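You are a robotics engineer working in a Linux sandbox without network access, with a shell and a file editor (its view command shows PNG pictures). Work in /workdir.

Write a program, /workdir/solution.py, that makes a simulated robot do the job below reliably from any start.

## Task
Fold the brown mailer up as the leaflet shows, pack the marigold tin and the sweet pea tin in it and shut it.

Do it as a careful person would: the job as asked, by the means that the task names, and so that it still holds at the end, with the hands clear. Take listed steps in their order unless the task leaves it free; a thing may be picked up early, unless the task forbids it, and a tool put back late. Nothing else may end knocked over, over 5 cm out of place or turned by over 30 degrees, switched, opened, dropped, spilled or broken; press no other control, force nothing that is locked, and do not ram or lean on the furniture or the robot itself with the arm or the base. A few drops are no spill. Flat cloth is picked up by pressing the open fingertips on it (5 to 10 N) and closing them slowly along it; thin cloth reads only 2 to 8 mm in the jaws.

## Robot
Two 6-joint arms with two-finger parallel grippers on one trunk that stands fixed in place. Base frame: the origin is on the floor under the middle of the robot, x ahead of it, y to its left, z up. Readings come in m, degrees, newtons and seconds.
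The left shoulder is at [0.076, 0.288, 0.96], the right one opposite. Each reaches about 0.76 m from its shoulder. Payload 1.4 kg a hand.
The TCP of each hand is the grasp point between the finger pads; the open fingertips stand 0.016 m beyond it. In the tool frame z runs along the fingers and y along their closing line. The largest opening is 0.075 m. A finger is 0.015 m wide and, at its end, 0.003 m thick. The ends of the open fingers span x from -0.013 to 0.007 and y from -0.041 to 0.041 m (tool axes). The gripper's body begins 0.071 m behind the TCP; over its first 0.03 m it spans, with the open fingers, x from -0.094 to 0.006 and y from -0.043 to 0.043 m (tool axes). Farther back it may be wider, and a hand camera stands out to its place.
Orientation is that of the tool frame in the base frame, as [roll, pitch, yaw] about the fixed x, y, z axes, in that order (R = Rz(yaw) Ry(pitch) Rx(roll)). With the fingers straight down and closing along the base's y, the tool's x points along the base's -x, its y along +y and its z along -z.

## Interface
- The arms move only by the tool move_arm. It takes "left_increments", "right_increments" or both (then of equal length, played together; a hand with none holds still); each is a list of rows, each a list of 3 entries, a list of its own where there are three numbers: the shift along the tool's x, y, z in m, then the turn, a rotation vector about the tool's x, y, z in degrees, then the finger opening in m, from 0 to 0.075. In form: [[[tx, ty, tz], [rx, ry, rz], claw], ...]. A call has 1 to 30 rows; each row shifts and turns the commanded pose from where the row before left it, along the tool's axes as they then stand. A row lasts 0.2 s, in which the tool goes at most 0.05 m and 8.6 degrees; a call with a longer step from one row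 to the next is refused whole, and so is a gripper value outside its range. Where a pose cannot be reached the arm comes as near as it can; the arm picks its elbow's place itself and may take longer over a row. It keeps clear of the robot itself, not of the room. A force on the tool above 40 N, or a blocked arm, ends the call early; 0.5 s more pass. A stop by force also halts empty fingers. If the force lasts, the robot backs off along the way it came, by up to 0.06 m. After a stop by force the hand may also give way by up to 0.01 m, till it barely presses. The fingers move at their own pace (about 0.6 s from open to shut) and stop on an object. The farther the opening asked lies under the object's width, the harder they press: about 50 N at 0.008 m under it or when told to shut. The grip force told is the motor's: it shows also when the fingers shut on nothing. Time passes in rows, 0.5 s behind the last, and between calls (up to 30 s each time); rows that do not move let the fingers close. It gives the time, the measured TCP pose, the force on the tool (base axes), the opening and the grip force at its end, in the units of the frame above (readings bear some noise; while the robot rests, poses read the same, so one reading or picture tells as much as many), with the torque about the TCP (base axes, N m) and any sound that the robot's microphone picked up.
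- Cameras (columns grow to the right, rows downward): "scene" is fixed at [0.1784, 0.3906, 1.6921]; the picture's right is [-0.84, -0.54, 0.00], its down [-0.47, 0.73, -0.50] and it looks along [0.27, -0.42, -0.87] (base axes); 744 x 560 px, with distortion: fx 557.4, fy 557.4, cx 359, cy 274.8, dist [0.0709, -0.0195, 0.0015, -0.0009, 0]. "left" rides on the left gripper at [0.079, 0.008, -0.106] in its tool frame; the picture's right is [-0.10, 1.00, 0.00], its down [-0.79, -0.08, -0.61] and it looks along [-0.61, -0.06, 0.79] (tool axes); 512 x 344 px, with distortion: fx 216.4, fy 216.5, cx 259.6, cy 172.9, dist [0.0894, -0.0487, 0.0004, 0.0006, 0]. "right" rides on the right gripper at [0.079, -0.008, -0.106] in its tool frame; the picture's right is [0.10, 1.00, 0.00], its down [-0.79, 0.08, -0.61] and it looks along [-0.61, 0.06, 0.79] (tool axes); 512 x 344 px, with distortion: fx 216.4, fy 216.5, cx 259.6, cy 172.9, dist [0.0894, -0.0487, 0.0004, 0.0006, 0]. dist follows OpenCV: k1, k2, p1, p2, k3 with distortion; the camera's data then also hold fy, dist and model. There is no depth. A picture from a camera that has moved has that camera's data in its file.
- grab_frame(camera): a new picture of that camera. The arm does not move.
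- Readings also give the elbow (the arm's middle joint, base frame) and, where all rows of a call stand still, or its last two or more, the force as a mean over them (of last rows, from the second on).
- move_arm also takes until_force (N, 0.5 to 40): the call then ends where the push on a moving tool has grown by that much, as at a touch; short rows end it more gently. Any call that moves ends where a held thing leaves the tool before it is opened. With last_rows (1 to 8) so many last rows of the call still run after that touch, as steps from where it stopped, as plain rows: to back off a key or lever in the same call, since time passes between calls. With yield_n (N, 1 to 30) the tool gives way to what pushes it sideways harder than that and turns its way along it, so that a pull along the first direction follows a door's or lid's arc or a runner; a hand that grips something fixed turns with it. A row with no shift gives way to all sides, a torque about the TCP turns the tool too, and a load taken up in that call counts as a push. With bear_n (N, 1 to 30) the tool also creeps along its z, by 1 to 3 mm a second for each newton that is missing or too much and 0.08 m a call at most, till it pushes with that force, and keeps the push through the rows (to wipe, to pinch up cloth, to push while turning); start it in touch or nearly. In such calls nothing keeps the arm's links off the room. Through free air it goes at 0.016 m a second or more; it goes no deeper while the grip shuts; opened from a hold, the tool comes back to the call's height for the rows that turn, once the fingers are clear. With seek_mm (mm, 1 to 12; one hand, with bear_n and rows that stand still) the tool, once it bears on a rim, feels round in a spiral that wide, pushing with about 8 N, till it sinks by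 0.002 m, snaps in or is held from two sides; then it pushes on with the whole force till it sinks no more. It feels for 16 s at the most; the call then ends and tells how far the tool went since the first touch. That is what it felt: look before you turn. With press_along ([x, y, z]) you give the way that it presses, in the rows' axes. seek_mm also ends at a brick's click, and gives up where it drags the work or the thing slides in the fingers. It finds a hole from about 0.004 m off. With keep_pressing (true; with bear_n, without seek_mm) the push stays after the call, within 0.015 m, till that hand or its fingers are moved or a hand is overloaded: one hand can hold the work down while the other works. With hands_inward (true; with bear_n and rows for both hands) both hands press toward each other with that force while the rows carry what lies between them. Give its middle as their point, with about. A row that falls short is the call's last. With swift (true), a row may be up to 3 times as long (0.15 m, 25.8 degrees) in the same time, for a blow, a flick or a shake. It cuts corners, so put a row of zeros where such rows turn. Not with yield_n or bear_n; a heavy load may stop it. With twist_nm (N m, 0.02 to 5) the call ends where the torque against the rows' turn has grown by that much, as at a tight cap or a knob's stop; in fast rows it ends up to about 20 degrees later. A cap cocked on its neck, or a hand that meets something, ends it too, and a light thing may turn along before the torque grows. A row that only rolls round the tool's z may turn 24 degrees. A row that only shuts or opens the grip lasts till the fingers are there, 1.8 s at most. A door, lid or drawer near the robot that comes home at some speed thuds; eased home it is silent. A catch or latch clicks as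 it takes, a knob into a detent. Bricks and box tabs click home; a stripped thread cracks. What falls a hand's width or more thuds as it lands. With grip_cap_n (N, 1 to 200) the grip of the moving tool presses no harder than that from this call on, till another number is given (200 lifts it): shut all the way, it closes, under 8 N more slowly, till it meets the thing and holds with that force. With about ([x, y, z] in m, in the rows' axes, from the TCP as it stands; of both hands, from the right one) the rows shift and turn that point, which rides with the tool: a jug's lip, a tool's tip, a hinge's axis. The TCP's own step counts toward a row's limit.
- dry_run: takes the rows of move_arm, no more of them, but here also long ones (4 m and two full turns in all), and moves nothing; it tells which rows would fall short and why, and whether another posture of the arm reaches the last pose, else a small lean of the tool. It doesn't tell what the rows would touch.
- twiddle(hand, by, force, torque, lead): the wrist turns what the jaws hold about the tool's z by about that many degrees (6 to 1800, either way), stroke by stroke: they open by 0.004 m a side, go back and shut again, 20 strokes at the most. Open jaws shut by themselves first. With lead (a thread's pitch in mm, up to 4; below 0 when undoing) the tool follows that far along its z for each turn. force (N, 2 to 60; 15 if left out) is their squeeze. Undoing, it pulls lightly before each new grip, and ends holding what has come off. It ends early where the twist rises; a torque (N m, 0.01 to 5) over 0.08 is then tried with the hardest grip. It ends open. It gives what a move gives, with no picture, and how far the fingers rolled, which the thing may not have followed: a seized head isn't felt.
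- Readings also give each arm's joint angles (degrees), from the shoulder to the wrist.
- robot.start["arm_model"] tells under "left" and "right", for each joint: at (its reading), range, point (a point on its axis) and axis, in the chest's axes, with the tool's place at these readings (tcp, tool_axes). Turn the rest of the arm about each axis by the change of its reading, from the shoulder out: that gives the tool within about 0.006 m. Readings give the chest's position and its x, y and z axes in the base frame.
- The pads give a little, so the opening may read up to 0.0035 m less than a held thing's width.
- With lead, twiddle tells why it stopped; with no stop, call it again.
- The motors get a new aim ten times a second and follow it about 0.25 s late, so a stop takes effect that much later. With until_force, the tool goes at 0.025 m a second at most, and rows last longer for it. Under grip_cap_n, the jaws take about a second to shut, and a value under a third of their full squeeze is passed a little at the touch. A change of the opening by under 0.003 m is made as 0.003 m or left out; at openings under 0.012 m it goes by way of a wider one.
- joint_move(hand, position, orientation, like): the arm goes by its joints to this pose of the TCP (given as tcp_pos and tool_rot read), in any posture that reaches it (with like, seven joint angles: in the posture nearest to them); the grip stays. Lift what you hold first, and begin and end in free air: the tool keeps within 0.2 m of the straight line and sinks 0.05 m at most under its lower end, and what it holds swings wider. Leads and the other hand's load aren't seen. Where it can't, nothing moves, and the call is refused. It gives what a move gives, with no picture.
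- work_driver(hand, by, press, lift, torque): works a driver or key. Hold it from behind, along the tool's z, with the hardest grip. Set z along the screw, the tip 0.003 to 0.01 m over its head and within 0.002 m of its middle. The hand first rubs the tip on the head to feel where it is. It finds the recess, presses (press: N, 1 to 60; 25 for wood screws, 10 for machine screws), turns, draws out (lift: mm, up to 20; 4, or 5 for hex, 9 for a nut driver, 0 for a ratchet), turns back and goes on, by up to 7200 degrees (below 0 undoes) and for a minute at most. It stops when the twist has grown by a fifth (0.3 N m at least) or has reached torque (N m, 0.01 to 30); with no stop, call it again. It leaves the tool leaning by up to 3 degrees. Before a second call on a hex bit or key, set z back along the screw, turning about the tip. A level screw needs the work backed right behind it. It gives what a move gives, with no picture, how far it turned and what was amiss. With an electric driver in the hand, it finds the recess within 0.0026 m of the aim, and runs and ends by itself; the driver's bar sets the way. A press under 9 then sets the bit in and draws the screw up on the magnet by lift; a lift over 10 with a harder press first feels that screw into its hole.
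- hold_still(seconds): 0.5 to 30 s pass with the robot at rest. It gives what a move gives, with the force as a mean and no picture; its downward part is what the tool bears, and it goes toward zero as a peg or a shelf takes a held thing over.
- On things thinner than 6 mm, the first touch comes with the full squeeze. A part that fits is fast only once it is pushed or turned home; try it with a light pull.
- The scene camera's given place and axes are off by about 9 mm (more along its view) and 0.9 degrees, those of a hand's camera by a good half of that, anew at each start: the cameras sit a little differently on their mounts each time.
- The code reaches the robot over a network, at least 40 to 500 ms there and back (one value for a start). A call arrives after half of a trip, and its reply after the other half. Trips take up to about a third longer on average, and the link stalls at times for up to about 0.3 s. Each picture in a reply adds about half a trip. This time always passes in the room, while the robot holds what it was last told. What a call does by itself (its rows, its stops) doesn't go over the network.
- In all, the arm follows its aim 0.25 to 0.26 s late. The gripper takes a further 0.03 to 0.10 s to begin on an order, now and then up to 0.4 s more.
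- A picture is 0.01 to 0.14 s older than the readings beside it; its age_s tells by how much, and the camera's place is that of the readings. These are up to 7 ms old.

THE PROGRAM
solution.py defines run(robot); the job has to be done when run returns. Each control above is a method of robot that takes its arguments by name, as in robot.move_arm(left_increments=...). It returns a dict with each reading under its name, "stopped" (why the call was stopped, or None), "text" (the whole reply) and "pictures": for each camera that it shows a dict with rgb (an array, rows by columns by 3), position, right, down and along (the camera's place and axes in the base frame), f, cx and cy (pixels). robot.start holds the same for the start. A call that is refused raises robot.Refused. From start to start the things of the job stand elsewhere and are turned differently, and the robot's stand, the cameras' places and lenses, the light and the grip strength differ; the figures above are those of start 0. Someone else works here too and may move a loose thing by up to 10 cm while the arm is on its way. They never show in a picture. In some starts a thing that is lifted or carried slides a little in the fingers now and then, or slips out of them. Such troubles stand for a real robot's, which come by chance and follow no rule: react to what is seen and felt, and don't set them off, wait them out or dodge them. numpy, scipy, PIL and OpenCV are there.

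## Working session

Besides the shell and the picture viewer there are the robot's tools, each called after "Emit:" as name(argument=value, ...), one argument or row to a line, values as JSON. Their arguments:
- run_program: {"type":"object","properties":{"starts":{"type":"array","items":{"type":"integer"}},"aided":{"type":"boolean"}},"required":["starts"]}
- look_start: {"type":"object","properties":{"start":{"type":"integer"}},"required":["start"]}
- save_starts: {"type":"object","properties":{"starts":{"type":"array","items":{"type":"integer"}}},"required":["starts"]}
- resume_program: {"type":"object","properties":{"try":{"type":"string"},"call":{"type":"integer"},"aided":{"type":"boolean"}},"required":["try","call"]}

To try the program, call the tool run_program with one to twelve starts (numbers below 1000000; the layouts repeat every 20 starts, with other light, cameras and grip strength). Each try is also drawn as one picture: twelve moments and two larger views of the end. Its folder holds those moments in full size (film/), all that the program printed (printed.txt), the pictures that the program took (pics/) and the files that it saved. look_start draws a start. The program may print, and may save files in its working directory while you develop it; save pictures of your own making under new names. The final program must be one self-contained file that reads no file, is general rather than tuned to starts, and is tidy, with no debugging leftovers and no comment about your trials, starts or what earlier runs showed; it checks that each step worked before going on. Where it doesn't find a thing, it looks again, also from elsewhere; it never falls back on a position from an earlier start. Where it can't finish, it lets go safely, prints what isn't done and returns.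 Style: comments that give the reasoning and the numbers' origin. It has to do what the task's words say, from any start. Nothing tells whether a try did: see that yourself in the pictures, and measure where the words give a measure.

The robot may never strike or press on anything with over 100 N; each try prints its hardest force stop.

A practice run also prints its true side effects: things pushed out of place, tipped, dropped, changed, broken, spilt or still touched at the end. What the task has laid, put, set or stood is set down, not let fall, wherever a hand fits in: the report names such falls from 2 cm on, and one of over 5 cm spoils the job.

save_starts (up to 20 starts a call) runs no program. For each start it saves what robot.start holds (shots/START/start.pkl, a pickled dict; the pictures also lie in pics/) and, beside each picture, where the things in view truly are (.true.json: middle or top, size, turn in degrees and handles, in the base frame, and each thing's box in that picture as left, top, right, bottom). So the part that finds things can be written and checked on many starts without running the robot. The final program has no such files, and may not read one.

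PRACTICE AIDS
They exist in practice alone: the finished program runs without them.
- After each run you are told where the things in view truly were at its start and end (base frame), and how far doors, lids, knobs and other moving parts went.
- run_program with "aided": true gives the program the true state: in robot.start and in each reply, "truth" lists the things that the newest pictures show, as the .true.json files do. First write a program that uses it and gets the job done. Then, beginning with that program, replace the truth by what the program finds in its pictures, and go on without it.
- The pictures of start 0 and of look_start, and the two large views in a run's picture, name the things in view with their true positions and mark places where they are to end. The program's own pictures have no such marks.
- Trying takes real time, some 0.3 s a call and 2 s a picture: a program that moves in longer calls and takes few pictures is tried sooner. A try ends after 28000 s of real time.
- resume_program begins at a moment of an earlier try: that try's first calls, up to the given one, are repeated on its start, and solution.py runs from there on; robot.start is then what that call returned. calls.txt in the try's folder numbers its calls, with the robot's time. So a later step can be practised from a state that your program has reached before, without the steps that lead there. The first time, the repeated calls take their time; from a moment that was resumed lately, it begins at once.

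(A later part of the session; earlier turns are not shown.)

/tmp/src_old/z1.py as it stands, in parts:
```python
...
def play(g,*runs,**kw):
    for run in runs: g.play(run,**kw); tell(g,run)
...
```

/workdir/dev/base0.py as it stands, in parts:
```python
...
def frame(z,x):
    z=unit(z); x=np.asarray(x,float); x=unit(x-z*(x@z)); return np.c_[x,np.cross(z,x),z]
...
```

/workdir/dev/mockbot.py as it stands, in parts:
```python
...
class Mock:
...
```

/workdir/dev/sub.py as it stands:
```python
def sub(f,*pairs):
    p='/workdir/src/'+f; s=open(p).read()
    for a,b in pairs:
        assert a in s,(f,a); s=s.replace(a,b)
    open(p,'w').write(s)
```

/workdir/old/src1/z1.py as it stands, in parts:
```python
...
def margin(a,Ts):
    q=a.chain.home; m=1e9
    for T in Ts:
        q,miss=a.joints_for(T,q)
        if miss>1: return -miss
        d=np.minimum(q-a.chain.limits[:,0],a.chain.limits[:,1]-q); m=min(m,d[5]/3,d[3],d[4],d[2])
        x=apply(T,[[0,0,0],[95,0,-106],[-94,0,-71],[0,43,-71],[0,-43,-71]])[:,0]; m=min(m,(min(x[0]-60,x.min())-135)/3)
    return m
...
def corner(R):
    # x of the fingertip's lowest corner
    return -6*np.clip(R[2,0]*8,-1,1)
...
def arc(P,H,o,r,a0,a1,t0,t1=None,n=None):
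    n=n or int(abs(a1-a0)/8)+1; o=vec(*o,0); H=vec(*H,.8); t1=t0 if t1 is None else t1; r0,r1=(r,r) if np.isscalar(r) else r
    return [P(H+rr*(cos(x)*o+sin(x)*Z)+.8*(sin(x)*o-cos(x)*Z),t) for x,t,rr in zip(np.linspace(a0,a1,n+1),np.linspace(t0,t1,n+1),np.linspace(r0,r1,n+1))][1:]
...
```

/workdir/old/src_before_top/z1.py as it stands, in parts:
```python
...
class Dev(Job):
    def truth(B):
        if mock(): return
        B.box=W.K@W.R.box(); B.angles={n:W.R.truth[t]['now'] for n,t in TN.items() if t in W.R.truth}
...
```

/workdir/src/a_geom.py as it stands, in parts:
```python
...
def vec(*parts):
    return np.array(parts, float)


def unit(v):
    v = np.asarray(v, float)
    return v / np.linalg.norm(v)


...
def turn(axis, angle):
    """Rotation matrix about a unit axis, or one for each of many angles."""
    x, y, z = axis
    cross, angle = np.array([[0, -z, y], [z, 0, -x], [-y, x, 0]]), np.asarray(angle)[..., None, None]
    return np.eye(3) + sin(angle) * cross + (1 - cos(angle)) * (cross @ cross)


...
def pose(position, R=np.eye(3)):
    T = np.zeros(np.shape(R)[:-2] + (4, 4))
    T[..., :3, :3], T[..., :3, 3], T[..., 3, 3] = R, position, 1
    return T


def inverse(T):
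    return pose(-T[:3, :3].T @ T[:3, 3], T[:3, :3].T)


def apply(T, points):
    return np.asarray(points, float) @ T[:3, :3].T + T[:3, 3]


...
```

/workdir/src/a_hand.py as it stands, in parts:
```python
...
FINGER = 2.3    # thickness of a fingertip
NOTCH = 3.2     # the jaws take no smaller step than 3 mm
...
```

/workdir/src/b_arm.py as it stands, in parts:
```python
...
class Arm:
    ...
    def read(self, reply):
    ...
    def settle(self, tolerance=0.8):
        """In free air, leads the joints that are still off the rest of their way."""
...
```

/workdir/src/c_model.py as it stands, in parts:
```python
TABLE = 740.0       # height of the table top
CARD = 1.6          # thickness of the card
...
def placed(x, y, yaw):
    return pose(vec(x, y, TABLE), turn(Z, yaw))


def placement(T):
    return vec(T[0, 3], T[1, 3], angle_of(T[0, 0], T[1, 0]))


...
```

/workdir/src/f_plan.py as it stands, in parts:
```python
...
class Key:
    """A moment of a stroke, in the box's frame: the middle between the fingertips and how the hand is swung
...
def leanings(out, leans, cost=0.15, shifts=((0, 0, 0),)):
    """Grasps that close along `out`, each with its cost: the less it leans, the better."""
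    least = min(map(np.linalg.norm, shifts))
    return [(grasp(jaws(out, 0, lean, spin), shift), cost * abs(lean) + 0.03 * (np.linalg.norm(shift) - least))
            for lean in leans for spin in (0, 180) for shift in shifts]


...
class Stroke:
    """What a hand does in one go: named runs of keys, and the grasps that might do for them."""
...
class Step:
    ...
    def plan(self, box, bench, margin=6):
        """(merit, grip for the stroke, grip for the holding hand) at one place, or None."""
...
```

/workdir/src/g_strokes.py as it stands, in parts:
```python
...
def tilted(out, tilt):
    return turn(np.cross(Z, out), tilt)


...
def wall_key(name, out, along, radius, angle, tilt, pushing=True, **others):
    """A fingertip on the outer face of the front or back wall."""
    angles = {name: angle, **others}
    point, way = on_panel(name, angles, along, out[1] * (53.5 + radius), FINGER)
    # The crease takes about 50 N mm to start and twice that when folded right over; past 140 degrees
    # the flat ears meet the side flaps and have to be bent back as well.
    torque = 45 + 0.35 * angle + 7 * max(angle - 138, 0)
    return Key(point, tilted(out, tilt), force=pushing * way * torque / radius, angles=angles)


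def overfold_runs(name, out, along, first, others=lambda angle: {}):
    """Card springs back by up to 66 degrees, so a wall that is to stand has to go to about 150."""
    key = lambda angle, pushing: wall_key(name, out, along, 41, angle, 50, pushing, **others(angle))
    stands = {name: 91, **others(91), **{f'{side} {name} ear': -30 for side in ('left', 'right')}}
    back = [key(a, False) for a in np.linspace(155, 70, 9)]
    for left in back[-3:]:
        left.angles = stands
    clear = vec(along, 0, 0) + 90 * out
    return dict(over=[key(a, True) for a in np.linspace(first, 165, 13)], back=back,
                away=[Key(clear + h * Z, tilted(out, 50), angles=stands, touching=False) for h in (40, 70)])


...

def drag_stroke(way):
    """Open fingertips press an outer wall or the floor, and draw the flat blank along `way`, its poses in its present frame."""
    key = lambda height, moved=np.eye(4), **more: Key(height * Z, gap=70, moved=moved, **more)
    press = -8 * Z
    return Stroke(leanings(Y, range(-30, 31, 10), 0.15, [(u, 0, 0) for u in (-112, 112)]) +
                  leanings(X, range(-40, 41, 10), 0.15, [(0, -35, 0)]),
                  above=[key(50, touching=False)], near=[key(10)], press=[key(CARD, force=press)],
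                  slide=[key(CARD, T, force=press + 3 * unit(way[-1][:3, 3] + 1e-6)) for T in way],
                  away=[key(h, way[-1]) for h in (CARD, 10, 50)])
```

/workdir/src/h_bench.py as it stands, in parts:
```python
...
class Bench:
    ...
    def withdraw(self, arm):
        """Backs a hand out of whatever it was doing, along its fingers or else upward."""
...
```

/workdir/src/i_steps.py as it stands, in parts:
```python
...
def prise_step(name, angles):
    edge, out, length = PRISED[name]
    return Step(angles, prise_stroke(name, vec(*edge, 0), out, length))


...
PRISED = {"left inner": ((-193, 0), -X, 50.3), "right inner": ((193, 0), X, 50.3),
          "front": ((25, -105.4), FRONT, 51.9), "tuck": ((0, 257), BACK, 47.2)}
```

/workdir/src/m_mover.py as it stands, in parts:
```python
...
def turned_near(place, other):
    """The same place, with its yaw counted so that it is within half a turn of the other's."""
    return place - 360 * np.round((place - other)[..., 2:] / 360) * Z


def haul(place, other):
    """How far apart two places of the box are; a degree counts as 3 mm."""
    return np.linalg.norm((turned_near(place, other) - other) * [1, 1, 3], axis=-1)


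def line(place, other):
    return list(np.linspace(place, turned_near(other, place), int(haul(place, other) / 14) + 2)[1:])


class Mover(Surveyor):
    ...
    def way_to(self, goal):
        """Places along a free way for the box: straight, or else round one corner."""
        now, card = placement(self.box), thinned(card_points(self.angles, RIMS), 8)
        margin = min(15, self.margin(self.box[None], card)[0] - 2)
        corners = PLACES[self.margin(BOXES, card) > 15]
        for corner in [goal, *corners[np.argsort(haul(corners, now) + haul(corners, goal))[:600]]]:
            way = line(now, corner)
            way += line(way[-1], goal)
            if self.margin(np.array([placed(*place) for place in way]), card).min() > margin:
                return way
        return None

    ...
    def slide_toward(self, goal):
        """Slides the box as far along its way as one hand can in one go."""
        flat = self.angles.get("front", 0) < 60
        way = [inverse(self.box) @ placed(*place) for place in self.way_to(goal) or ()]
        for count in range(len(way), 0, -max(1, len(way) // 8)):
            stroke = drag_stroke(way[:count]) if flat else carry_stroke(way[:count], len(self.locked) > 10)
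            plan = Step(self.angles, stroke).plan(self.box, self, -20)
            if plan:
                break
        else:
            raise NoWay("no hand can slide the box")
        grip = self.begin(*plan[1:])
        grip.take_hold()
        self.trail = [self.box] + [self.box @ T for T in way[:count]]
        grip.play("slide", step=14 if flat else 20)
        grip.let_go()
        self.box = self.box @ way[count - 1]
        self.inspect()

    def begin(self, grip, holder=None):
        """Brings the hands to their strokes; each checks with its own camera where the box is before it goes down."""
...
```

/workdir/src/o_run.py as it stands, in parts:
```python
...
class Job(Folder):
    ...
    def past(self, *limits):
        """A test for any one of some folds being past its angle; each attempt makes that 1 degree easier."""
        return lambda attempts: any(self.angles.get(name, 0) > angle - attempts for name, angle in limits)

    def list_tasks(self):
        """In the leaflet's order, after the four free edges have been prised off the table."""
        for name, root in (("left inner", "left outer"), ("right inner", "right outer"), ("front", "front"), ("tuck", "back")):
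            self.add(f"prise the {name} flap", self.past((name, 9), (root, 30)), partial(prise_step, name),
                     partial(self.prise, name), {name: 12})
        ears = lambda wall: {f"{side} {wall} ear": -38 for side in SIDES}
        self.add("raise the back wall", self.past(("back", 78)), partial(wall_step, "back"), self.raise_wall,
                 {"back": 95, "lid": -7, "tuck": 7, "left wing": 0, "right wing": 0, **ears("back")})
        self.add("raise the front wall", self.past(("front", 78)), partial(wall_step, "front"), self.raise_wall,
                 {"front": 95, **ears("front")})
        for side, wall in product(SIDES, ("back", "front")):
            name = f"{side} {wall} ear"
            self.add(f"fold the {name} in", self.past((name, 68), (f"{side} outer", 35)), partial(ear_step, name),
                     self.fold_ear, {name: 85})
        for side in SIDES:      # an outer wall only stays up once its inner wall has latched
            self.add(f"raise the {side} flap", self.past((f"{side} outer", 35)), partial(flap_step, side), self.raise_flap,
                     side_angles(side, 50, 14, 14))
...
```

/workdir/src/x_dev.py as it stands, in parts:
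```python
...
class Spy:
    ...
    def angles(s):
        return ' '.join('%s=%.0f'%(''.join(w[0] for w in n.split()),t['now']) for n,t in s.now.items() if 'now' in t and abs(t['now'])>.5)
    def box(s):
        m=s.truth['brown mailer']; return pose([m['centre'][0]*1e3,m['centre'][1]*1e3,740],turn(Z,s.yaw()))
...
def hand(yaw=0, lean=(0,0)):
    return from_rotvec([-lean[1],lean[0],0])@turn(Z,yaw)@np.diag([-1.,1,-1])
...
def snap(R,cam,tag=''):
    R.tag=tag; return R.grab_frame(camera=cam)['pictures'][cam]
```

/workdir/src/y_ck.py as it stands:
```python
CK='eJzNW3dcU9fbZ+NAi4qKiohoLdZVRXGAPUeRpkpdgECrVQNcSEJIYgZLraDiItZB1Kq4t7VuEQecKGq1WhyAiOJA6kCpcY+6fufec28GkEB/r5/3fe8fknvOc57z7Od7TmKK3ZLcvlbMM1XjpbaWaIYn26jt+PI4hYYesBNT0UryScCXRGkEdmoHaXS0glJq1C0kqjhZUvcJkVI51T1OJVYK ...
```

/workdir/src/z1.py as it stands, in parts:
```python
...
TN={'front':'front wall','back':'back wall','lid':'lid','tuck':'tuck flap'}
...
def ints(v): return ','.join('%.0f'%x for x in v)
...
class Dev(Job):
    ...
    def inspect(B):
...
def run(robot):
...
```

View /tmp/a.png

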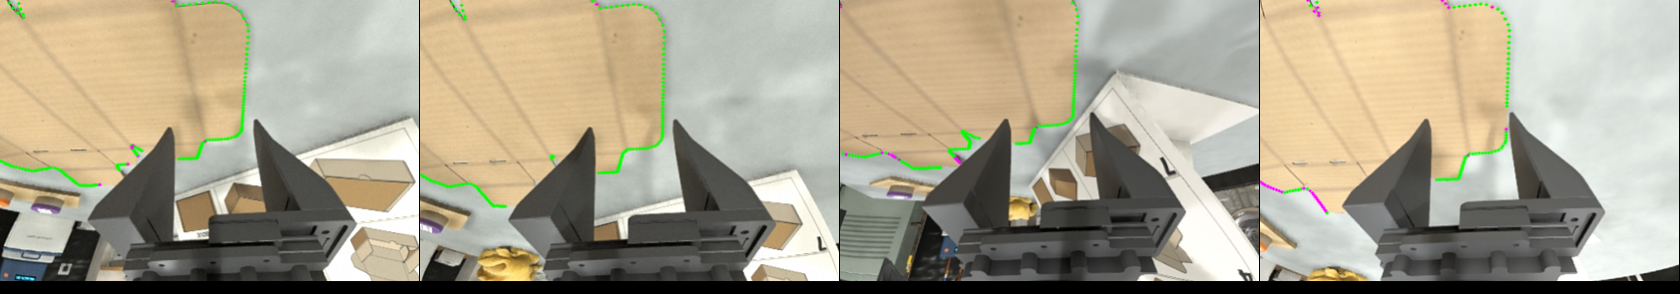

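```bash
cd /workdir/src; python3 - <<'E'
exec(open('/workdir/dev/sub.py').read())
s=open('g_strokes.py').read(); s=s[:s.index("def drag_stroke")]+'''def drag_stroke(way, spots):
    """Open fingertips press the flat blank at one of some spots, and draw it along `way`, its poses in its present frame.

    It takes both tips to turn it, and friction along the line between them would tip the soft wrist and lift one.
    So they stand abreast, like a cart's wheels.
    """
    key = lambda height, moved=np.eye(4), **more: Key(height * Z, gap=70, moved=moved, **more)
    abreast = lambda spot: unit(np.cross(Z, apply(way[0], spot) - apply(inverse(way[0]), spot)) + 1e-6 * X)
    press = -13 * Z
    return Stroke([each for spot in spots for each in leanings(abreast(spot), range(-36, 37, 9), 0.15, [spot])],
                  above=[key(50, touching=False)], near=[key(10)], press=[key(CARD, force=press)],
                  slide=[key(CARD, T, force=press) for T in way], away=[key(h, way[-1]) for h in (CARD, 10, 50)])


'''
open('g_strokes.py','w').write(s)
sub('g_strokes.py',("np.linspace(first, 165, 13)","np.linspace(first, 172, 13)"),("7 * max(angle - 138, 0)","7.5 * max(angle - 138, 0)"))
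sub('m_mover.py',('''def line(place, other):
    return list(np.linspace(place, turned_near(other, place), int(haul(place, other) / 14) + 2)[1:])
''','''def arc(place, other):
    """The box's poses on the even curve from one place to another, on which it turns about a fixed pole."""
    *chord, swing = turned_near(other, place) - place
    parts = np.linspace(0, 1, int(haul(place, other) / 14) + 2)[1:]
    lengths = parts * np.sinc(parts * swing / 360) / np.sinc(swing / 360)
    shifts = lengths[:, None] * (turn(Z, (parts - 1) * swing / 2) @ vec(*chord, 0))
    return pose(vec(*place[:2], TABLE) + shifts, turn(Z, place[2] + parts * swing))
'''),('''        """Places along a free way for the box: straight, or else round one corner."""''','''        """The first leg of a free way for the box, which may go round one corner; None if there is no such way."""'''),
('''            way = line(now, corner)
            way += line(way[-1], goal)
            if self.margin(np.array([placed(*place) for place in way]), card).min() > margin:
                return way
''','''            if haul(now, corner) > 5 and self.margin(np.vstack([arc(now, corner), arc(corner, goal)]), card).min() > margin:
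                return list(inverse(self.box) @ arc(now, corner))
'''),('''        way = [inverse(self.box) @ placed(*place) for place in self.way_to(goal) or ()]
''','''        way = self.way_to(goal) or []
        spots = [vec(u, 0, 0) for u in range(-100, 101, 50)] + [v * Y for v in (90, 150) if self.angles.get("back", 0) < 3]
'''),("drag_stroke(way[:count])","drag_stroke(way[:count], spots)"),
('''        grip.play("slide", step=14 if flat else 20)
''','''        if flat:    # the card's friction on the table, some 0.45 of the press, opposes each tip's own motion
            keys = grip.stroke.runs["press"] + grip.stroke.runs["slide"]
            tips = np.array([apply(key.frame @ grip.G, [(0, -36, 16), (0, 36, 16)]) for key in keys])
            for key, moves in zip(keys[1:], np.diff(tips, axis=0)):
                key.force += 0.45 * abs(key.force[2]) * np.mean([unit(move) for move in moves], 0)
        grip.play("slide", step=14 if flat else 20)
'''))
sub('o_run.py',('self.past(("back", 78))','self.past(("back", 76), ("left back ear", 30))'),('self.past(("front", 78))','self.past(("front", 76), ("left front ear", 30))'))
E
cat > t1.py <<'E'
import sys
def variant(B,name,kind,N):
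    edge,out,L=PRISED[name]; edge=vec(*edge,0); R=B.robot
    g=prise_step(name,B.angles).plan(B.box,B)[1]; B.begin(g); a=g.arm
    def key(gap,reach,tilt,height=CARD,F=0,side=0,outer=False):
        swing=tilted(out,tilt)
        if outer: return Key(edge+reach*out+height*Z-swing@out*gap/2,swing,gap,-F*Z+side*out)
        return Key(edge+(reach-gap-FINGER)*out+height*Z+swing@out*(gap/2+FINGER),swing,gap,-F*Z+side*out)
    n=NOTCH
    if kind in(0,5):
        g.play('near',step=20,free=True); a.settle(); g.play('land',step=3); bias=0
        for k,ky in enumerate(g.stroke.runs['shut'][:8 if kind==0 else 7]):
            ky.frame=ky.frame@pose(0*Z,tilted(out,bias)); g.play([ky],step=3); bias+=np.clip(.2*(a.grip-5),-.6,.6)*(k>0)
        g.play([key(L-2*n,0,t,F=7) for t in(-3,-15)],swing=4)
    else:
        top,m=(8,3) if kind==4 else (8,5) if kind==6 else (11,3)
        g.play([key(L+m*n,8,top,8,outer=True)],step=20,free=True); a.settle()
        g.play([key(L+m*n,8,top,0,F=2.5,outer=True),key(L+m*n,-4,top,0,F=2.5,side=-2,outer=True),key(L+m*n,-4,top,0,F=N,outer=True)],step=3)
        ts=np.linspace(top,-7,m+3)[1:]
        g.play([key(L+(m-1-k)*n,-4,t,F=N) for k,t in enumerate(ts)]+[key(L-2*n,-4,-15,F=7)],swing=4.1)
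    snap(R,a.hand); got=R.truth[TN[name]]['now']; f=a.grip
    g.play([key(L+5*n,8,-8,F=2),key(L+5*n,8,-4,12)],step=8); snap(R,a.hand); B.box=B.K@R.box()@B.D
    return '%.0f/%.0f'%(got,f),a.hand[0]+'%.0f'%np.degrees(np.arccos(-g.G[2,2]))
def setup(B):
    def finish():
        for goal in(None,vec(350,90,0),vec(350,30,-30)):
            for _ in range(4):
                if goal is not None and haul(placement(B.box),goal)>30: B.slide_toward(goal)
            B.D=inverse(B.K@B.robot.box())@B.box; res=defaultdict(list)
            for rep in range(3):
                for v in((0,14),(5,14),(4,8),(4,13),(6,8),(7,8)):
                    try: r,w=variant(B,'tuck',*v)
                    except Trouble as e: r,w='T',str(e)[:40]; B.withdraw(B.arms['left']); B.withdraw(B.arms['right'])
                    except TypeError: r,w='-',''
                    res[v].append(r)
            B.inspect(); sys.stderr.write('%s %s %s rest %.0f\n'%(w,ints(placement(B.box)),' '.join('%s %s;'%(k,' '.join(x)) for k,x in res.items()),B.robot.truth['tuck flap']['now']))
    B.finish=finish
E
cd ..; python3 ck.py 072_start9 206; ./mk.sh y_ck.py z1.py t1.py; cat > dev/mockck.py <<'E'
# runs a resumed experiment on the kinematic mock
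import sys; sys.argv=[sys.argv[0]]+sys.argv[1:]
src=open('/workdir/dev/mockbot.py').read().split("if __name__")[0]; exec(src)
ck=pickle.loads(zlib.decompress(base64.b64decode(CK))); M=Mock(int(sys.argv[1])); M.tr.update({k if k.startswith('brown') or 'now' not in v else 'brown mailer '+k:v for k,v in ck['truth'].items()})
for h,d in ck['arms'].items(): M.T[h],M.q[h]=d['command'],d['aim']; M.op[h]=d['opening']/1e3
M.box,M.angles=ck['obj']['box'],dict(ck['obj']['angles']); run(M); print(open('story.txt').read()[-int(sys.argv[2]):])
E
timeout 570 python3 dev/mockck.py 9 300
```

```text
/workdir/runs/072_start9
DONE 732 calls, cpu 7 again: {'pff': 2} help 0
l 12 ;l 12 ;l 12 ;l 12 ;l 12 ;l 12 ;l 12 ;l 12 ;l 12 ;l 12 ;l 12 ;l 12 ;l 12 ;to 350,90,0 ;l 0 ;l 0 ;l 0 ;l 0 ;l 0 ;l 0 ;l 0 ;l 0 ;l 0 ;l 0 ;l 0 ;l 0 ;l 0 ;l 0 ;l 0 ;l 0 ;l 0 ;l 0 ;l 0 ;to 350,30,-30 ;l 0 ;l 0 ;l 0 ;l 0 ;l 0 ;l 0 ;l 0 ;l 0 ;l 0 ;l 0 ;l 0 ;l 0 ;l 0 ;l 0 ;l 0 ;l 0 ;l 0 ;l 0 ;l 0
DONE
l12 392,285,-27 (0, 14) 0/0 0/0 0/0; (5, 14) 0/0 0/0 0/0; (4, 8) 0/0 0/0 0/0; (4, 13) 0/0 0/0 0/0; (6, 8) 0/0 0/0 0/0; (7, 8) 0/0 0/0 0/0; rest 0
l0 350,90,0 (0, 14) 0/0 0/0 0/0; (5, 14) 0/0 0/0 0/0; (4, 8) 0/0 0/0 0/0; (4, 13) 0/0 0/0 0/0; (6, 8) 0/0 0/0 0/0; (7, 8) 0/0 0/0 0/0; rest 0
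l0 350,30,-30 (0, 14) 0/0 0/0 0/0; (5, 14) 0/0 0/0 0/0; (4, 8) 0/0 0/0 0/0; (4, 13) 0/0 0/0 0/0; (6, 8) 0/0 0/0 0/0; (7, 8) 0/0 0/0 0/0; rest 0
```

```bash
cd /workdir; ls; wc -l src/*.py; cat src/t1.py
```

```text
ck.py
dev
mk.sh
mock.py
mockpre.txt
old
pics
runs
shots
solution.py
src
start0
    97 src/a_geom.py
    65 src/a_hand.py
   262 src/b_arm.py
   103 src/c_model.py
    77 src/d_cam.py
   167 src/d_fit.py
    50 src/e_flat.py
    34 src/e_state.py
    69 src/e_things.py
   199 src/f_plan.py
   287 src/g_strokes.py
   136 src/h_bench.py
    53 src/i_steps.py
    92 src/l_watch.py
   160 src/l_xsurvey.py
   123 src/m_mover.py
   157 src/n_job.py
   116 src/o_run.py
    16 src/pre.py
    37 src/t1.py
    43 src/x_dev.py
     2 src/y_ck.py
    92 src/z1.py
  2437 total
import sys
def variant(B,name,kind,N):
    edge,out,L=PRISED[name]; edge=vec(*edge,0); R=B.robot
    g=prise_step(name,B.angles).plan(B.box,B)[1]; B.begin(g); a=g.arm
    def key(gap,reach,tilt,height=CARD,F=0,side=0,outer=False):
        swing=tilted(out,tilt)
        if outer: return Key(edge+reach*out+height*Z-swing@out*gap/2,swing,gap,-F*Z+side*out)
        return Key(edge+(reach-gap-FINGER)*out+height*Z+swing@out*(gap/2+FINGER),swing,gap,-F*Z+side*out)
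    n=NOTCH
    if kind in(0,5):
        g.play('near',step=20,free=True); a.settle(); g.play('land',step=3); bias=0
        for k,ky in enumerate(g.stroke.runs['shut'][:8 if kind==0 else 7]):
            ky.frame=ky.frame@pose(0*Z,tilted(out,bias)); g.play([ky],step=3); bias+=np.clip(.2*(a.grip-5),-.6,.6)*(k>0)
        g.play([key(L-2*n,0,t,F=7) for t in(-3,-15)],swing=4)
    else:
        top,m=(8,3) if kind==4 else (8,5) if kind==6 else (11,3)
        g.play([key(L+m*n,8,top,8,outer=True)],step=20,free=True); a.settle()
        g.play([key(L+m*n,8,top,0,F=2.5,outer=True),key(L+m*n,-4,top,0,F=2.5,side=-2,outer=True),key(L+m*n,-4,top,0,F=N,outer=True)],step=3)
        ts=np.linspace(top,-7,m+3)[1:]
        g.play([key(L+(m-1-k)*n,-4,t,F=N) for k,t in enumerate(ts)]+[key(L-2*n,-4,-15,F=7)],swing=4.1)
    snap(R,a.hand); got=R.truth[TN[name]]['now']; f=a.grip
    g.play([key(L+5*n,8,-8,F=2),key(L+5*n,8,-4,12)],step=8); snap(R,a.hand); B.box=B.K@R.box()@B.D
    return '%.0f/%.0f'%(got,f),a.hand[0]+'%.0f'%np.degrees(np.arccos(-g.G[2,2]))
def setup(B):
    def finish():
        for goal in(None,vec(350,90,0),vec(350,30,-30)):
            for _ in range(4):
                if goal is not None and haul(placement(B.box),goal)>30: B.slide_toward(goal)
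            B.D=inverse(B.K@B.robot.box())@B.box; res=defaultdict(list)
            for rep in range(3):
                for v in((0,14),(5,14),(4,8),(4,13),(6,8),(7,8)):
                    try: r,w=variant(B,'tuck',*v)
                    except Trouble as e: r,w='T',str(e)[:40]; B.withdraw(B.arms['left']); B.withdraw(B.arms['right'])
                    except TypeError: r,w='-',''
                    res[v].append(r)
            B.inspect(); sys.stderr.write('%s %s %s rest %.0f\n'%(w,ints(placement(B.box)),' '.join('%s %s;'%(k,' '.join(x)) for k,x in res.items()),B.robot.truth['tuck flap']['now']))
    B.finish=finish
```

Emit:
resume_program(
  try="072_start9",
  call=206,
  aided=true,
)

```text
start 9: the program ran to its end; ended at 1186 s after 259 calls; force stops 0; side effects: none; picture: runs/074_start9/film.png
truly, at the start (base frame, m): brown mailer middle [0.31, 0.165, 0.741], turned -95.0 degrees; marigold tin middle [0.437, -0.232, 0.764], turned 49.0 degrees; brown mailer inside top [0.314, 0.165, 0.742], turned -95.0 degrees; sweet pea tin middle [0.363, -0.178, 0.764], turned 58.0 degrees; brown mailer back wall middle [0.39, 0.159, 0.741], turned to -0.0 degrees (shut 90.0, open 0.0); brown mailer left back ear middle [0.397, 0.265, 0.741], turned to 0.0 degrees (shut 90.0, open 0.0); brown mailer left outer wall middle [0.319, 0.277, 0.741], turned to -0.0 degrees (shut 90.0, open 0.0); brown mailer lid middle [0.468, 0.152, 0.741], turned to -0.0 degrees (shut 90.0, open 0.0); brown mailer front wall middle [0.231, 0.171, 0.741], turned to 0.0 degrees (shut 90.0, open 0.0); brown mailer right back ear middle [0.379, 0.052, 0.741], turned to 0.0 degrees (shut 90.0, open 0.0); brown mailer left wall top middle [0.322, 0.305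, 0.741], turned to 0.0 degrees (shut 90.0, open 0.0); brown mailer right outer wall middle [0.301, 0.053, 0.741], turned to -0.0 degrees (shut 90.0, open 0.0); brown mailer left lid wing middle [0.477, 0.248, 0.741], turned to 0.0 degrees (shut 90.0, open 0.0); brown mailer left front ear middle [0.241, 0.278, 0.741], turned to -0.0 degrees (shut 90.0, open 0.0); brown mailer left inner wall middle [0.324, 0.333, 0.741], turned to 0.0 degrees (shut 90.0, open 0.0); brown mailer right wall top middle [0.299, 0.025, 0.741], turned to 0.0 degrees (shut 90.0, open 0.0)
truly, at the end (base frame, m): brown mailer middle [0.333, 0.032, 0.741], turned -48.0 degrees; marigold tin middle [0.445, -0.249, 0.764], turned 47.0 degrees; brown mailer inside top [0.336, 0.035, 0.742], turned -48.0 degrees; sweet pea tin middle [0.374, -0.192, 0.764], turned 55.0 degrees; seed tin board middle [0.41, -0.222, 0.745], turned 51.0 degrees; brown mailer left lid wing middle [0.387, 0.211, 0.741], turned to 0.1 degrees (shut 90.0, open 0.0); brown mailer left back ear middle [0.32, 0.164, 0.741], turned to 0.1 degrees (shut 90.0, open 0.0); brown mailer left inner wall middle [0.221, 0.157, 0.747], turned to 12.6 degrees (shut 90.0, open 0.0); new plum jam jar middle [0.63, 0.83, 0.896], turned -10.0 degrees; brown mailer tuck flap middle [0.506, 0.188, 0.741], turned to 0.1 degrees (shut 90.0, open 0.0)
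truly, parts that move: brown mailer back wall turns from 90 (shut) to 0 (open) degrees: -0 at the start, -0.3 to -0 on the way, -0 at the end; brown mailer left back ear turns from 90 (shut) to 0 (open) degrees: 0 at the start, 0 to 0.1 on the way, 0.1 at the end; brown mailer left outer wall turns from 90 (shut) to 0 (open) degrees: -0 at the start, -0.1 to 0.1 on the way, -0 at the end; brown mailer lid turns from 90 (shut) to 0 (open) degrees: -0 at the start, -0.1 to -0 on the way, -0 at the end; brown mailer front wall turns from 90 (shut) to 0 (open) degrees: 0 at the start, 0 to 38 on the way, 13.7 at the end; brown mailer right back ear turns from 90 (shut) to 0 (open) degrees: 0 at the start, 0 to 0 on the way, 0 at the end; brown mailer left wall top turns from 90 (shut) to 0 (open) degrees: 0 at the start, -0.4 to 3.4 on the way, 0.2 at the end; brown mailer right outer wall turns from 90 (shut) to 0 (open) degrees: -0 at the start, -0.2 to 0.2 on the way, 0.1 at the end
 301,182,-62 (0, 14) 0/0 - -; (5, 14) 0/0 - -; (4, 8) 0/0 - -; (4, 13) 0/0 - -; (6, 8) 0/0 - -; (7, 8) 0/0 - -; rest 0
 299,143,-59 (0, 14) 0/0 - -; (5, 14) 0/0 - -; (4, 8) - - -; (4, 13) - - -; (6, 8) - - -; (7, 8) - - -; rest 0
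 328,35,-47 (0, 14) - - -; (5, 14) - - -; (4, 8) - - -; (4, 13) - - -; (6, 8) - - -; (7, 8) - - -; rest 0
DONE 465 calls, cpu 10 again: {'pff': 2} help 0
```

```bash
cd /workdir; cat runs/074_start9/story.txt | cut -c1-400; cat runs/074_start9/printed.txt | head -30; ls runs/074_start9; cat src/z1.py src/x_dev.py
```

```text
 ;l 24 ;l 18 ;l 12 ;l 6 ;l 0 ;l 0 ;6 0.91 | ;to 350,90,0 ;l 0 ;8 0.91 | slid45 ;to 350,90,0 ;l 0 ;10 0.92 | slid42 ;to 350,90,0 ;l 0 ;12 0.91 | slid41 ;to 350,90,0 ;l 0 ;14 0.92 | slid41 ;l 0 ;l 0 ;17 0.93 | ;to 350,30,-30 ;l 0 ;19 0.93 | slid73 ;to 350,30,-30 ;l 0 ;21 0.91 | slid62 ;to 350,30,-30 ;l 0 ;23 0.92 | slid55 ;to 350,30,-30 ;l 0 ;25 0.91 | slid53 ;26 0.92 |
DONE
 301,182,-62 (0, 14) 0/0 - -; (5, 14) 0/0 - -; (4, 8) 0/0 - -; (4, 13) 0/0 - -; (6, 8) 0/0 - -; (7, 8) 0/0 - -; rest 0
 299,143,-59 (0, 14) 0/0 - -; (5, 14) 0/0 - -; (4, 8) - - -; (4, 13) - - -; (6, 8) - - -; (7, 8) - - -; rest 0
 328,35,-47 (0, 14) - - -; (5, 14) - - -; (4, 8) - - -; (4, 13) - - -; (6, 8) - - -; (7, 8) - - -; rest 0
DONE 465 calls, cpu 10 again: {'pff': 2} help 0
calls.txt
ev.pkl
film
film.png
log.pkl
mov.pkl
pics
printed.txt
solution.py
states.pkl
story.txt


import time, traceback
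class W: pass
TN={'front':'front wall','back':'back wall','lid':'lid','tuck':'tuck flap'}
for s_ in('left','right'): TN.update({s_+' outer':s_+' outer wall',s_+' top':s_+' wall top',s_+' inner':s_+' inner wall',s_+' wing':s_+' lid wing',s_+' front ear':s_+' front ear',s_+' back ear':s_+' back ear'})
def short(n): return ''.join(w[0] for w in n.split() if w!='the')
LOG=[]
def say(*a): LOG.append(' '.join(map(str,a)))
def ints(v): return ','.join('%.0f'%x for x in v)
_agree=agreement
def agreement(*a): W.agree=r=_agree(*a); return r
_choose=Stroke.choose
class Dev(Job):
    HELP=True; ev=[]; K=None; last={}; stop=None; cks=()
    def mock(B): return hasattr(type(B.robot.r),'mock')
    def aided(B): return 'brown mailer' in B.robot.truth
    def true(B): R=B.robot; return B.K@R.box(),{n:R.truth[t]['now'] for n,t in TN.items() if t in R.truth}
    def look(B,camera):
        v=Job.look(B,camera); B.robot.pics[-1].update(camera=v.camera,doubt=B.doubts[camera],cast=v.cast); return v
    def survey(B):
        Job.survey(B)
        if B.mock(): B.edge=B.box[0,3]-125
        B.K=B.box@inverse(B.robot.box()) if B.aided() else None
        say('survey',B.robot.n,ints(placement(B.box)),'edge %.0f'%B.edge,*[short(n)+' '+ints(placement(t.place)) for n,t in B.things.items()],'scene',B.doubts['scene'][0])
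    def event(B,kind,f):
        e=dict(kind=kind,box=B.box,angles=dict(B.angles),guesses=list(B.guesses),trail=list(B.trail),locked=dict(B.locked),things=deepcopy(B.things),edge=B.edge,first=len(B.robot.pics),n=B.robot.n,task=B.task); B.ev.append(e); bad=None
        try: f()
        except Trouble as t: bad=t
        e.update(last=len(B.robot.pics),got=(B.box,dict(B.angles)),agree=W.agree,true=B.true() if B.K is not None else None); return e,bad
    def inspect(B):
        if B.mock():
            M=B.robot.r; M.box=B.box; M.angles.update(B.guesses[0] if B.guesses else {}); B.clicked|=set(SIDES); B.angles={**M.angles,**B.locked}; B.guesses=[]; B.trail=[]
            return
        e,bad=B.event('inspect',lambda:Job.inspect(B)); o=[]
        if e['true']:
            box,A=e['true']; d=placement(inverse(box)@B.box); err={n:B.angles.get(n,0)-a for n,a in A.items() if TN[n] in B.robot.now}
            o=['%s=%.0f'%(short(n),a) for n,a in A.items() if abs(a-B.last.get(n,0))>3 and not B.last.update({n:a})]+['|']+['%s%+.0f'%(short(n),x) for n,x in err.items() if abs(x)>5]
            if abs(d*[1,1,3]).max()>10: o.append('d'+ints(d))
            if B.robot.truth['brown mailer']['tilt']: o.append('TILT%s'%B.robot.truth['brown mailer']['tilt'])
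            if B.HELP and not B.mock() and (bad or max(map(abs,err.values()),default=0)>12 or abs(d*[1,1,3]).max()>25):
                o.append('HELP'); B.angles={n:a for n,a in A.items() if n in B.angles}|B.locked; B.guesses=[]; B.trail=[]; bad=None; B.box=box if abs(d*[1,1,3]).max()>12 else B.box
        else: o=['%s=%.0f'%(short(n),a) for n,a in B.angles.items() if abs(a-B.last.get(n,0))>4 and not B.last.update({n:a})]
        slid=haul(placement(e['box']),placement(B.box))
        say(' ',len(B.ev)-1,'%.2f'%W.agree[0]+'*'*((e['last']-e['first'])//3-1),*o,'slid%.0f'%slid if slid>12 else '')
        if bad: raise bad
    def aim_at_box(B,arm):
        if B.mock(): return
        e,bad=B.event('aim',lambda:Job.aim_at_box(B,arm)); d=haul(placement(e['box']),placement(B.box))
        if W.agree[0]<.5 or d>8: say('  aim',len(B.ev)-1,'%.2f/%.0f'%W.agree,'%.0f'%d)
        if bad and not(B.HELP and e['true'] and haul(placement(e['true'][0]),placement(B.box))<25): raise bad
    def slide_toward(B,goal): say('  to',ints(goal)); Job.slide_toward(B,goal)
    def note_tin(B,name,view,near,span):
        if B.mock() and B.task.startswith('pack') and span==120 and np.allclose(near,B.box[:2,3]): B.packed[name]=vec(72*TINS.index(name)-36,0,0); return
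        r=Job.note_tin(B,name,view,near,span)
        if B.task: say('  tin',None if r is None else ints(B.packed.get(name,r)[:2]))
        return r
    def attempt(B,task,later):
        B.task=task.name; R=B.robot; save_state(B); say('%d %s'%(R.n,short(task.name)))
        if B.stop and B.stop(task): raise KeyboardInterrupt
        try: Job.attempt(B,task,later)
        except Trouble as t: say('  !',str(t)[:110],[f.name for f in traceback.extract_tb(t.__traceback__)][2:5]); raise
    def begin(B,grip,holder=None):
        say('  '+grip.arm.hand[0],'%.0f'%np.degrees(np.arccos(-grip.G[2,2]))); return Job.begin(B,grip,holder)
def save_state(B):
    d={k:v for k,v in B.__dict__.items() if k not in('robot','arms','tasks','charts','stop','ev','survey')}; R=B.robot
    arms={h:{k:v for k,v in a.__dict__.items() if k not in('robot','chain','partner')}|{'chain':a.chain.__dict__} for h,a in B.arms.items()}
    d['things']={n:t.__dict__ for n,t in B.things.items()}; W.states[R.n]=pickle.dumps(dict(n=R.n,arms=arms,obj=d,truth=R.truth))
def thing(d): t=Thing.__new__(Thing); t.__dict__.update(d); return t
from copy import deepcopy
W.states={}
def make(robot):
    if 'CK' in globals():
        R,d=restore(robot); B=Dev.__new__(Dev); B.__dict__.update(d); B.robot=R; B.arms=R.arms; B.things={n:thing(t) for n,t in d['things'].items()}; B.charts={}; B.tasks=[]; B.list_tasks(); B.survey=lambda:None
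    else: R=Spy(robot); B=Dev(R); R.arms=B.arms; B.task=''; B.last={}
    B.ev=[]; return R,B
def run(robot):
    R,B=make(robot); t=time.process_time(); end='DONE'
    if 'setup' in globals(): setup(B)
    try:
        with redirect_stdout(io.StringIO()):
            try: B.finish()
            except (Trouble,robot.Refused) as e: end='STOP %s'%e
            B.stand_clear()
    except KeyboardInterrupt: end='halted'
    except Exception as e: end='CRASH %r %s'%(e,[(f.name,f.line[:80]) for f in traceback.extract_tb(e.__traceback__)][-3:])
    for e in B.ev: e['things']={n:t.__dict__ for n,t in e['things'].items()}
    R.save(); pickle.dump(B.ev,open('ev.pkl','wb')); pickle.dump(W.states,open('states.pkl','wb'))
    open('story.txt','w').write(''.join((' ;'+l[1:] if l[0]==' ' else '\n'+l).rstrip() for l in LOG).replace(';  ',';').replace('; ',';')+'\n'+end+'\n')
    print(end,R.n,'calls, cpu %.0f'%(time.process_time()-t),'again:',{short(k):len(v) for k,v in B.tried.items() if len(v)>1},'help',sum('HELP' in l for l in LOG))
import io
from contextlib import redirect_stdout
import pickle, base64, zlib
np.set_printoptions(precision=1, suppress=True, linewidth=200)
class Spy:
    def __init__(s, robot): s.r=robot; s.start=robot.start; s.Refused=robot.Refused; s.n=0; s.log=[]; s.pics=[]; s.truth={}; s.arms={}; s.note(robot.start); s.tag=''
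    def note(s, r):
        s.now={t['name'].replace('brown mailer ',''):t for t in r.get('truth') or []}; s.truth.update(s.now)
    def __getattr__(s, name):
        f=getattr(s.r,name)
        def g(**kw):
            r=f(**kw); s.n+=1; s.note(r)
            for l in r.get('text','').split('\n'):
                if any(w in l.lower() for w in('click','thud','sound','heard','crack')): say('  ['+l[:60].replace('heard: ','')+']')
            if name=='grab_frame':
                s.pics.append(dict(cam=kw['camera'],tag=s.tag,n=s.n,pic=r['pictures'][kw['camera']],truth=dict(s.truth),fresh=list(s.now),arms={h:dict(q=a.q.copy(),told=a.told.copy(),T=a.pose(),gap=a.gap,mount=getattr(a,'mount',None)) for h,a in s.arms.items()}))
            elif name!='dry_run':
                s.log.append(dict(n=s.n,name=name,kw={k:v for k,v in kw.items() if 'incr' not in k},hand=[k[:-11] for k in kw if 'incr' in k],cmd={h:a.command.copy() for h,a in s.arms.items()},aim={h:a.aim.copy() for h,a in s.arms.items()},way={h:a.way.copy() for h,a in s.arms.items()},r={k:v for k,v in r.items() if k not in('truth','text','pictures')}))
            return r
        return g
    def angles(s):
        return ' '.join('%s=%.0f'%(''.join(w[0] for w in n.split()),t['now']) for n,t in s.now.items() if 'now' in t and abs(t['now'])>.5)
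    def box(s):
        m=s.truth['brown mailer']; return pose([m['centre'][0]*1e3,m['centre'][1]*1e3,740],turn(Z,s.yaw()))
    def yaw(s):
        y=s.truth['brown mailer']['yaw']; ys=[y]
        for n,o in(('back wall',0),('front wall',180),('left outer wall',-90),('right outer wall',90),('lid',0),('tuck flap',0)):
            if n in s.now: a=s.now[n]['axis']; ys.append(y+(np.degrees(np.arctan2(a[1],a[0]))+o-y+180)%360-180)
        return np.median(ys)
    def save(s):
        pickle.dump(s.pics,open('log.pkl','wb')); pickle.dump(s.log,open('mov.pkl','wb'))
def hand(yaw=0, lean=(0,0)):
    return from_rotvec([-lean[1],lean[0],0])@turn(Z,yaw)@np.diag([-1.,1,-1])
def tip(p,R,pt=(0,0,16)): return pose(np.array(p,float)-R@np.array(pt,float),R)
def checkpoint(R,name,obj):
    arms={h:{k:v for k,v in a.__dict__.items() if k not in('robot','chain','partner')}|{'chain':a.chain.__dict__} for h,a in R.arms.items()}
    pickle.dump(dict(n=R.n,arms=arms,obj=obj,truth=R.truth),open('ck_%s.pkl'%name,'wb')); print('CK',name,R.n)
def restore(robot):
    ck=pickle.loads(zlib.decompress(base64.b64decode(CK))); R=Spy(robot); R.n=ck['n']; R.truth={**ck['truth'],**R.truth}
    for h,d in ck['arms'].items():
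        a=Arm.__new__(Arm); a.__dict__.update(d); a.robot=R; a.push=np.r_[a.push,0,0,0][:6]; a.chain=Chain.__new__(Chain); a.chain.__dict__.update(d['chain']); R.arms[h]=a
    R.arms['left'].partner=R.arms['right']; R.arms['right'].partner=R.arms['left']
    return R,ck['obj']
def snap(R,cam,tag=''):
    R.tag=tag; return R.grab_frame(camera=cam)['pictures'][cam]
```

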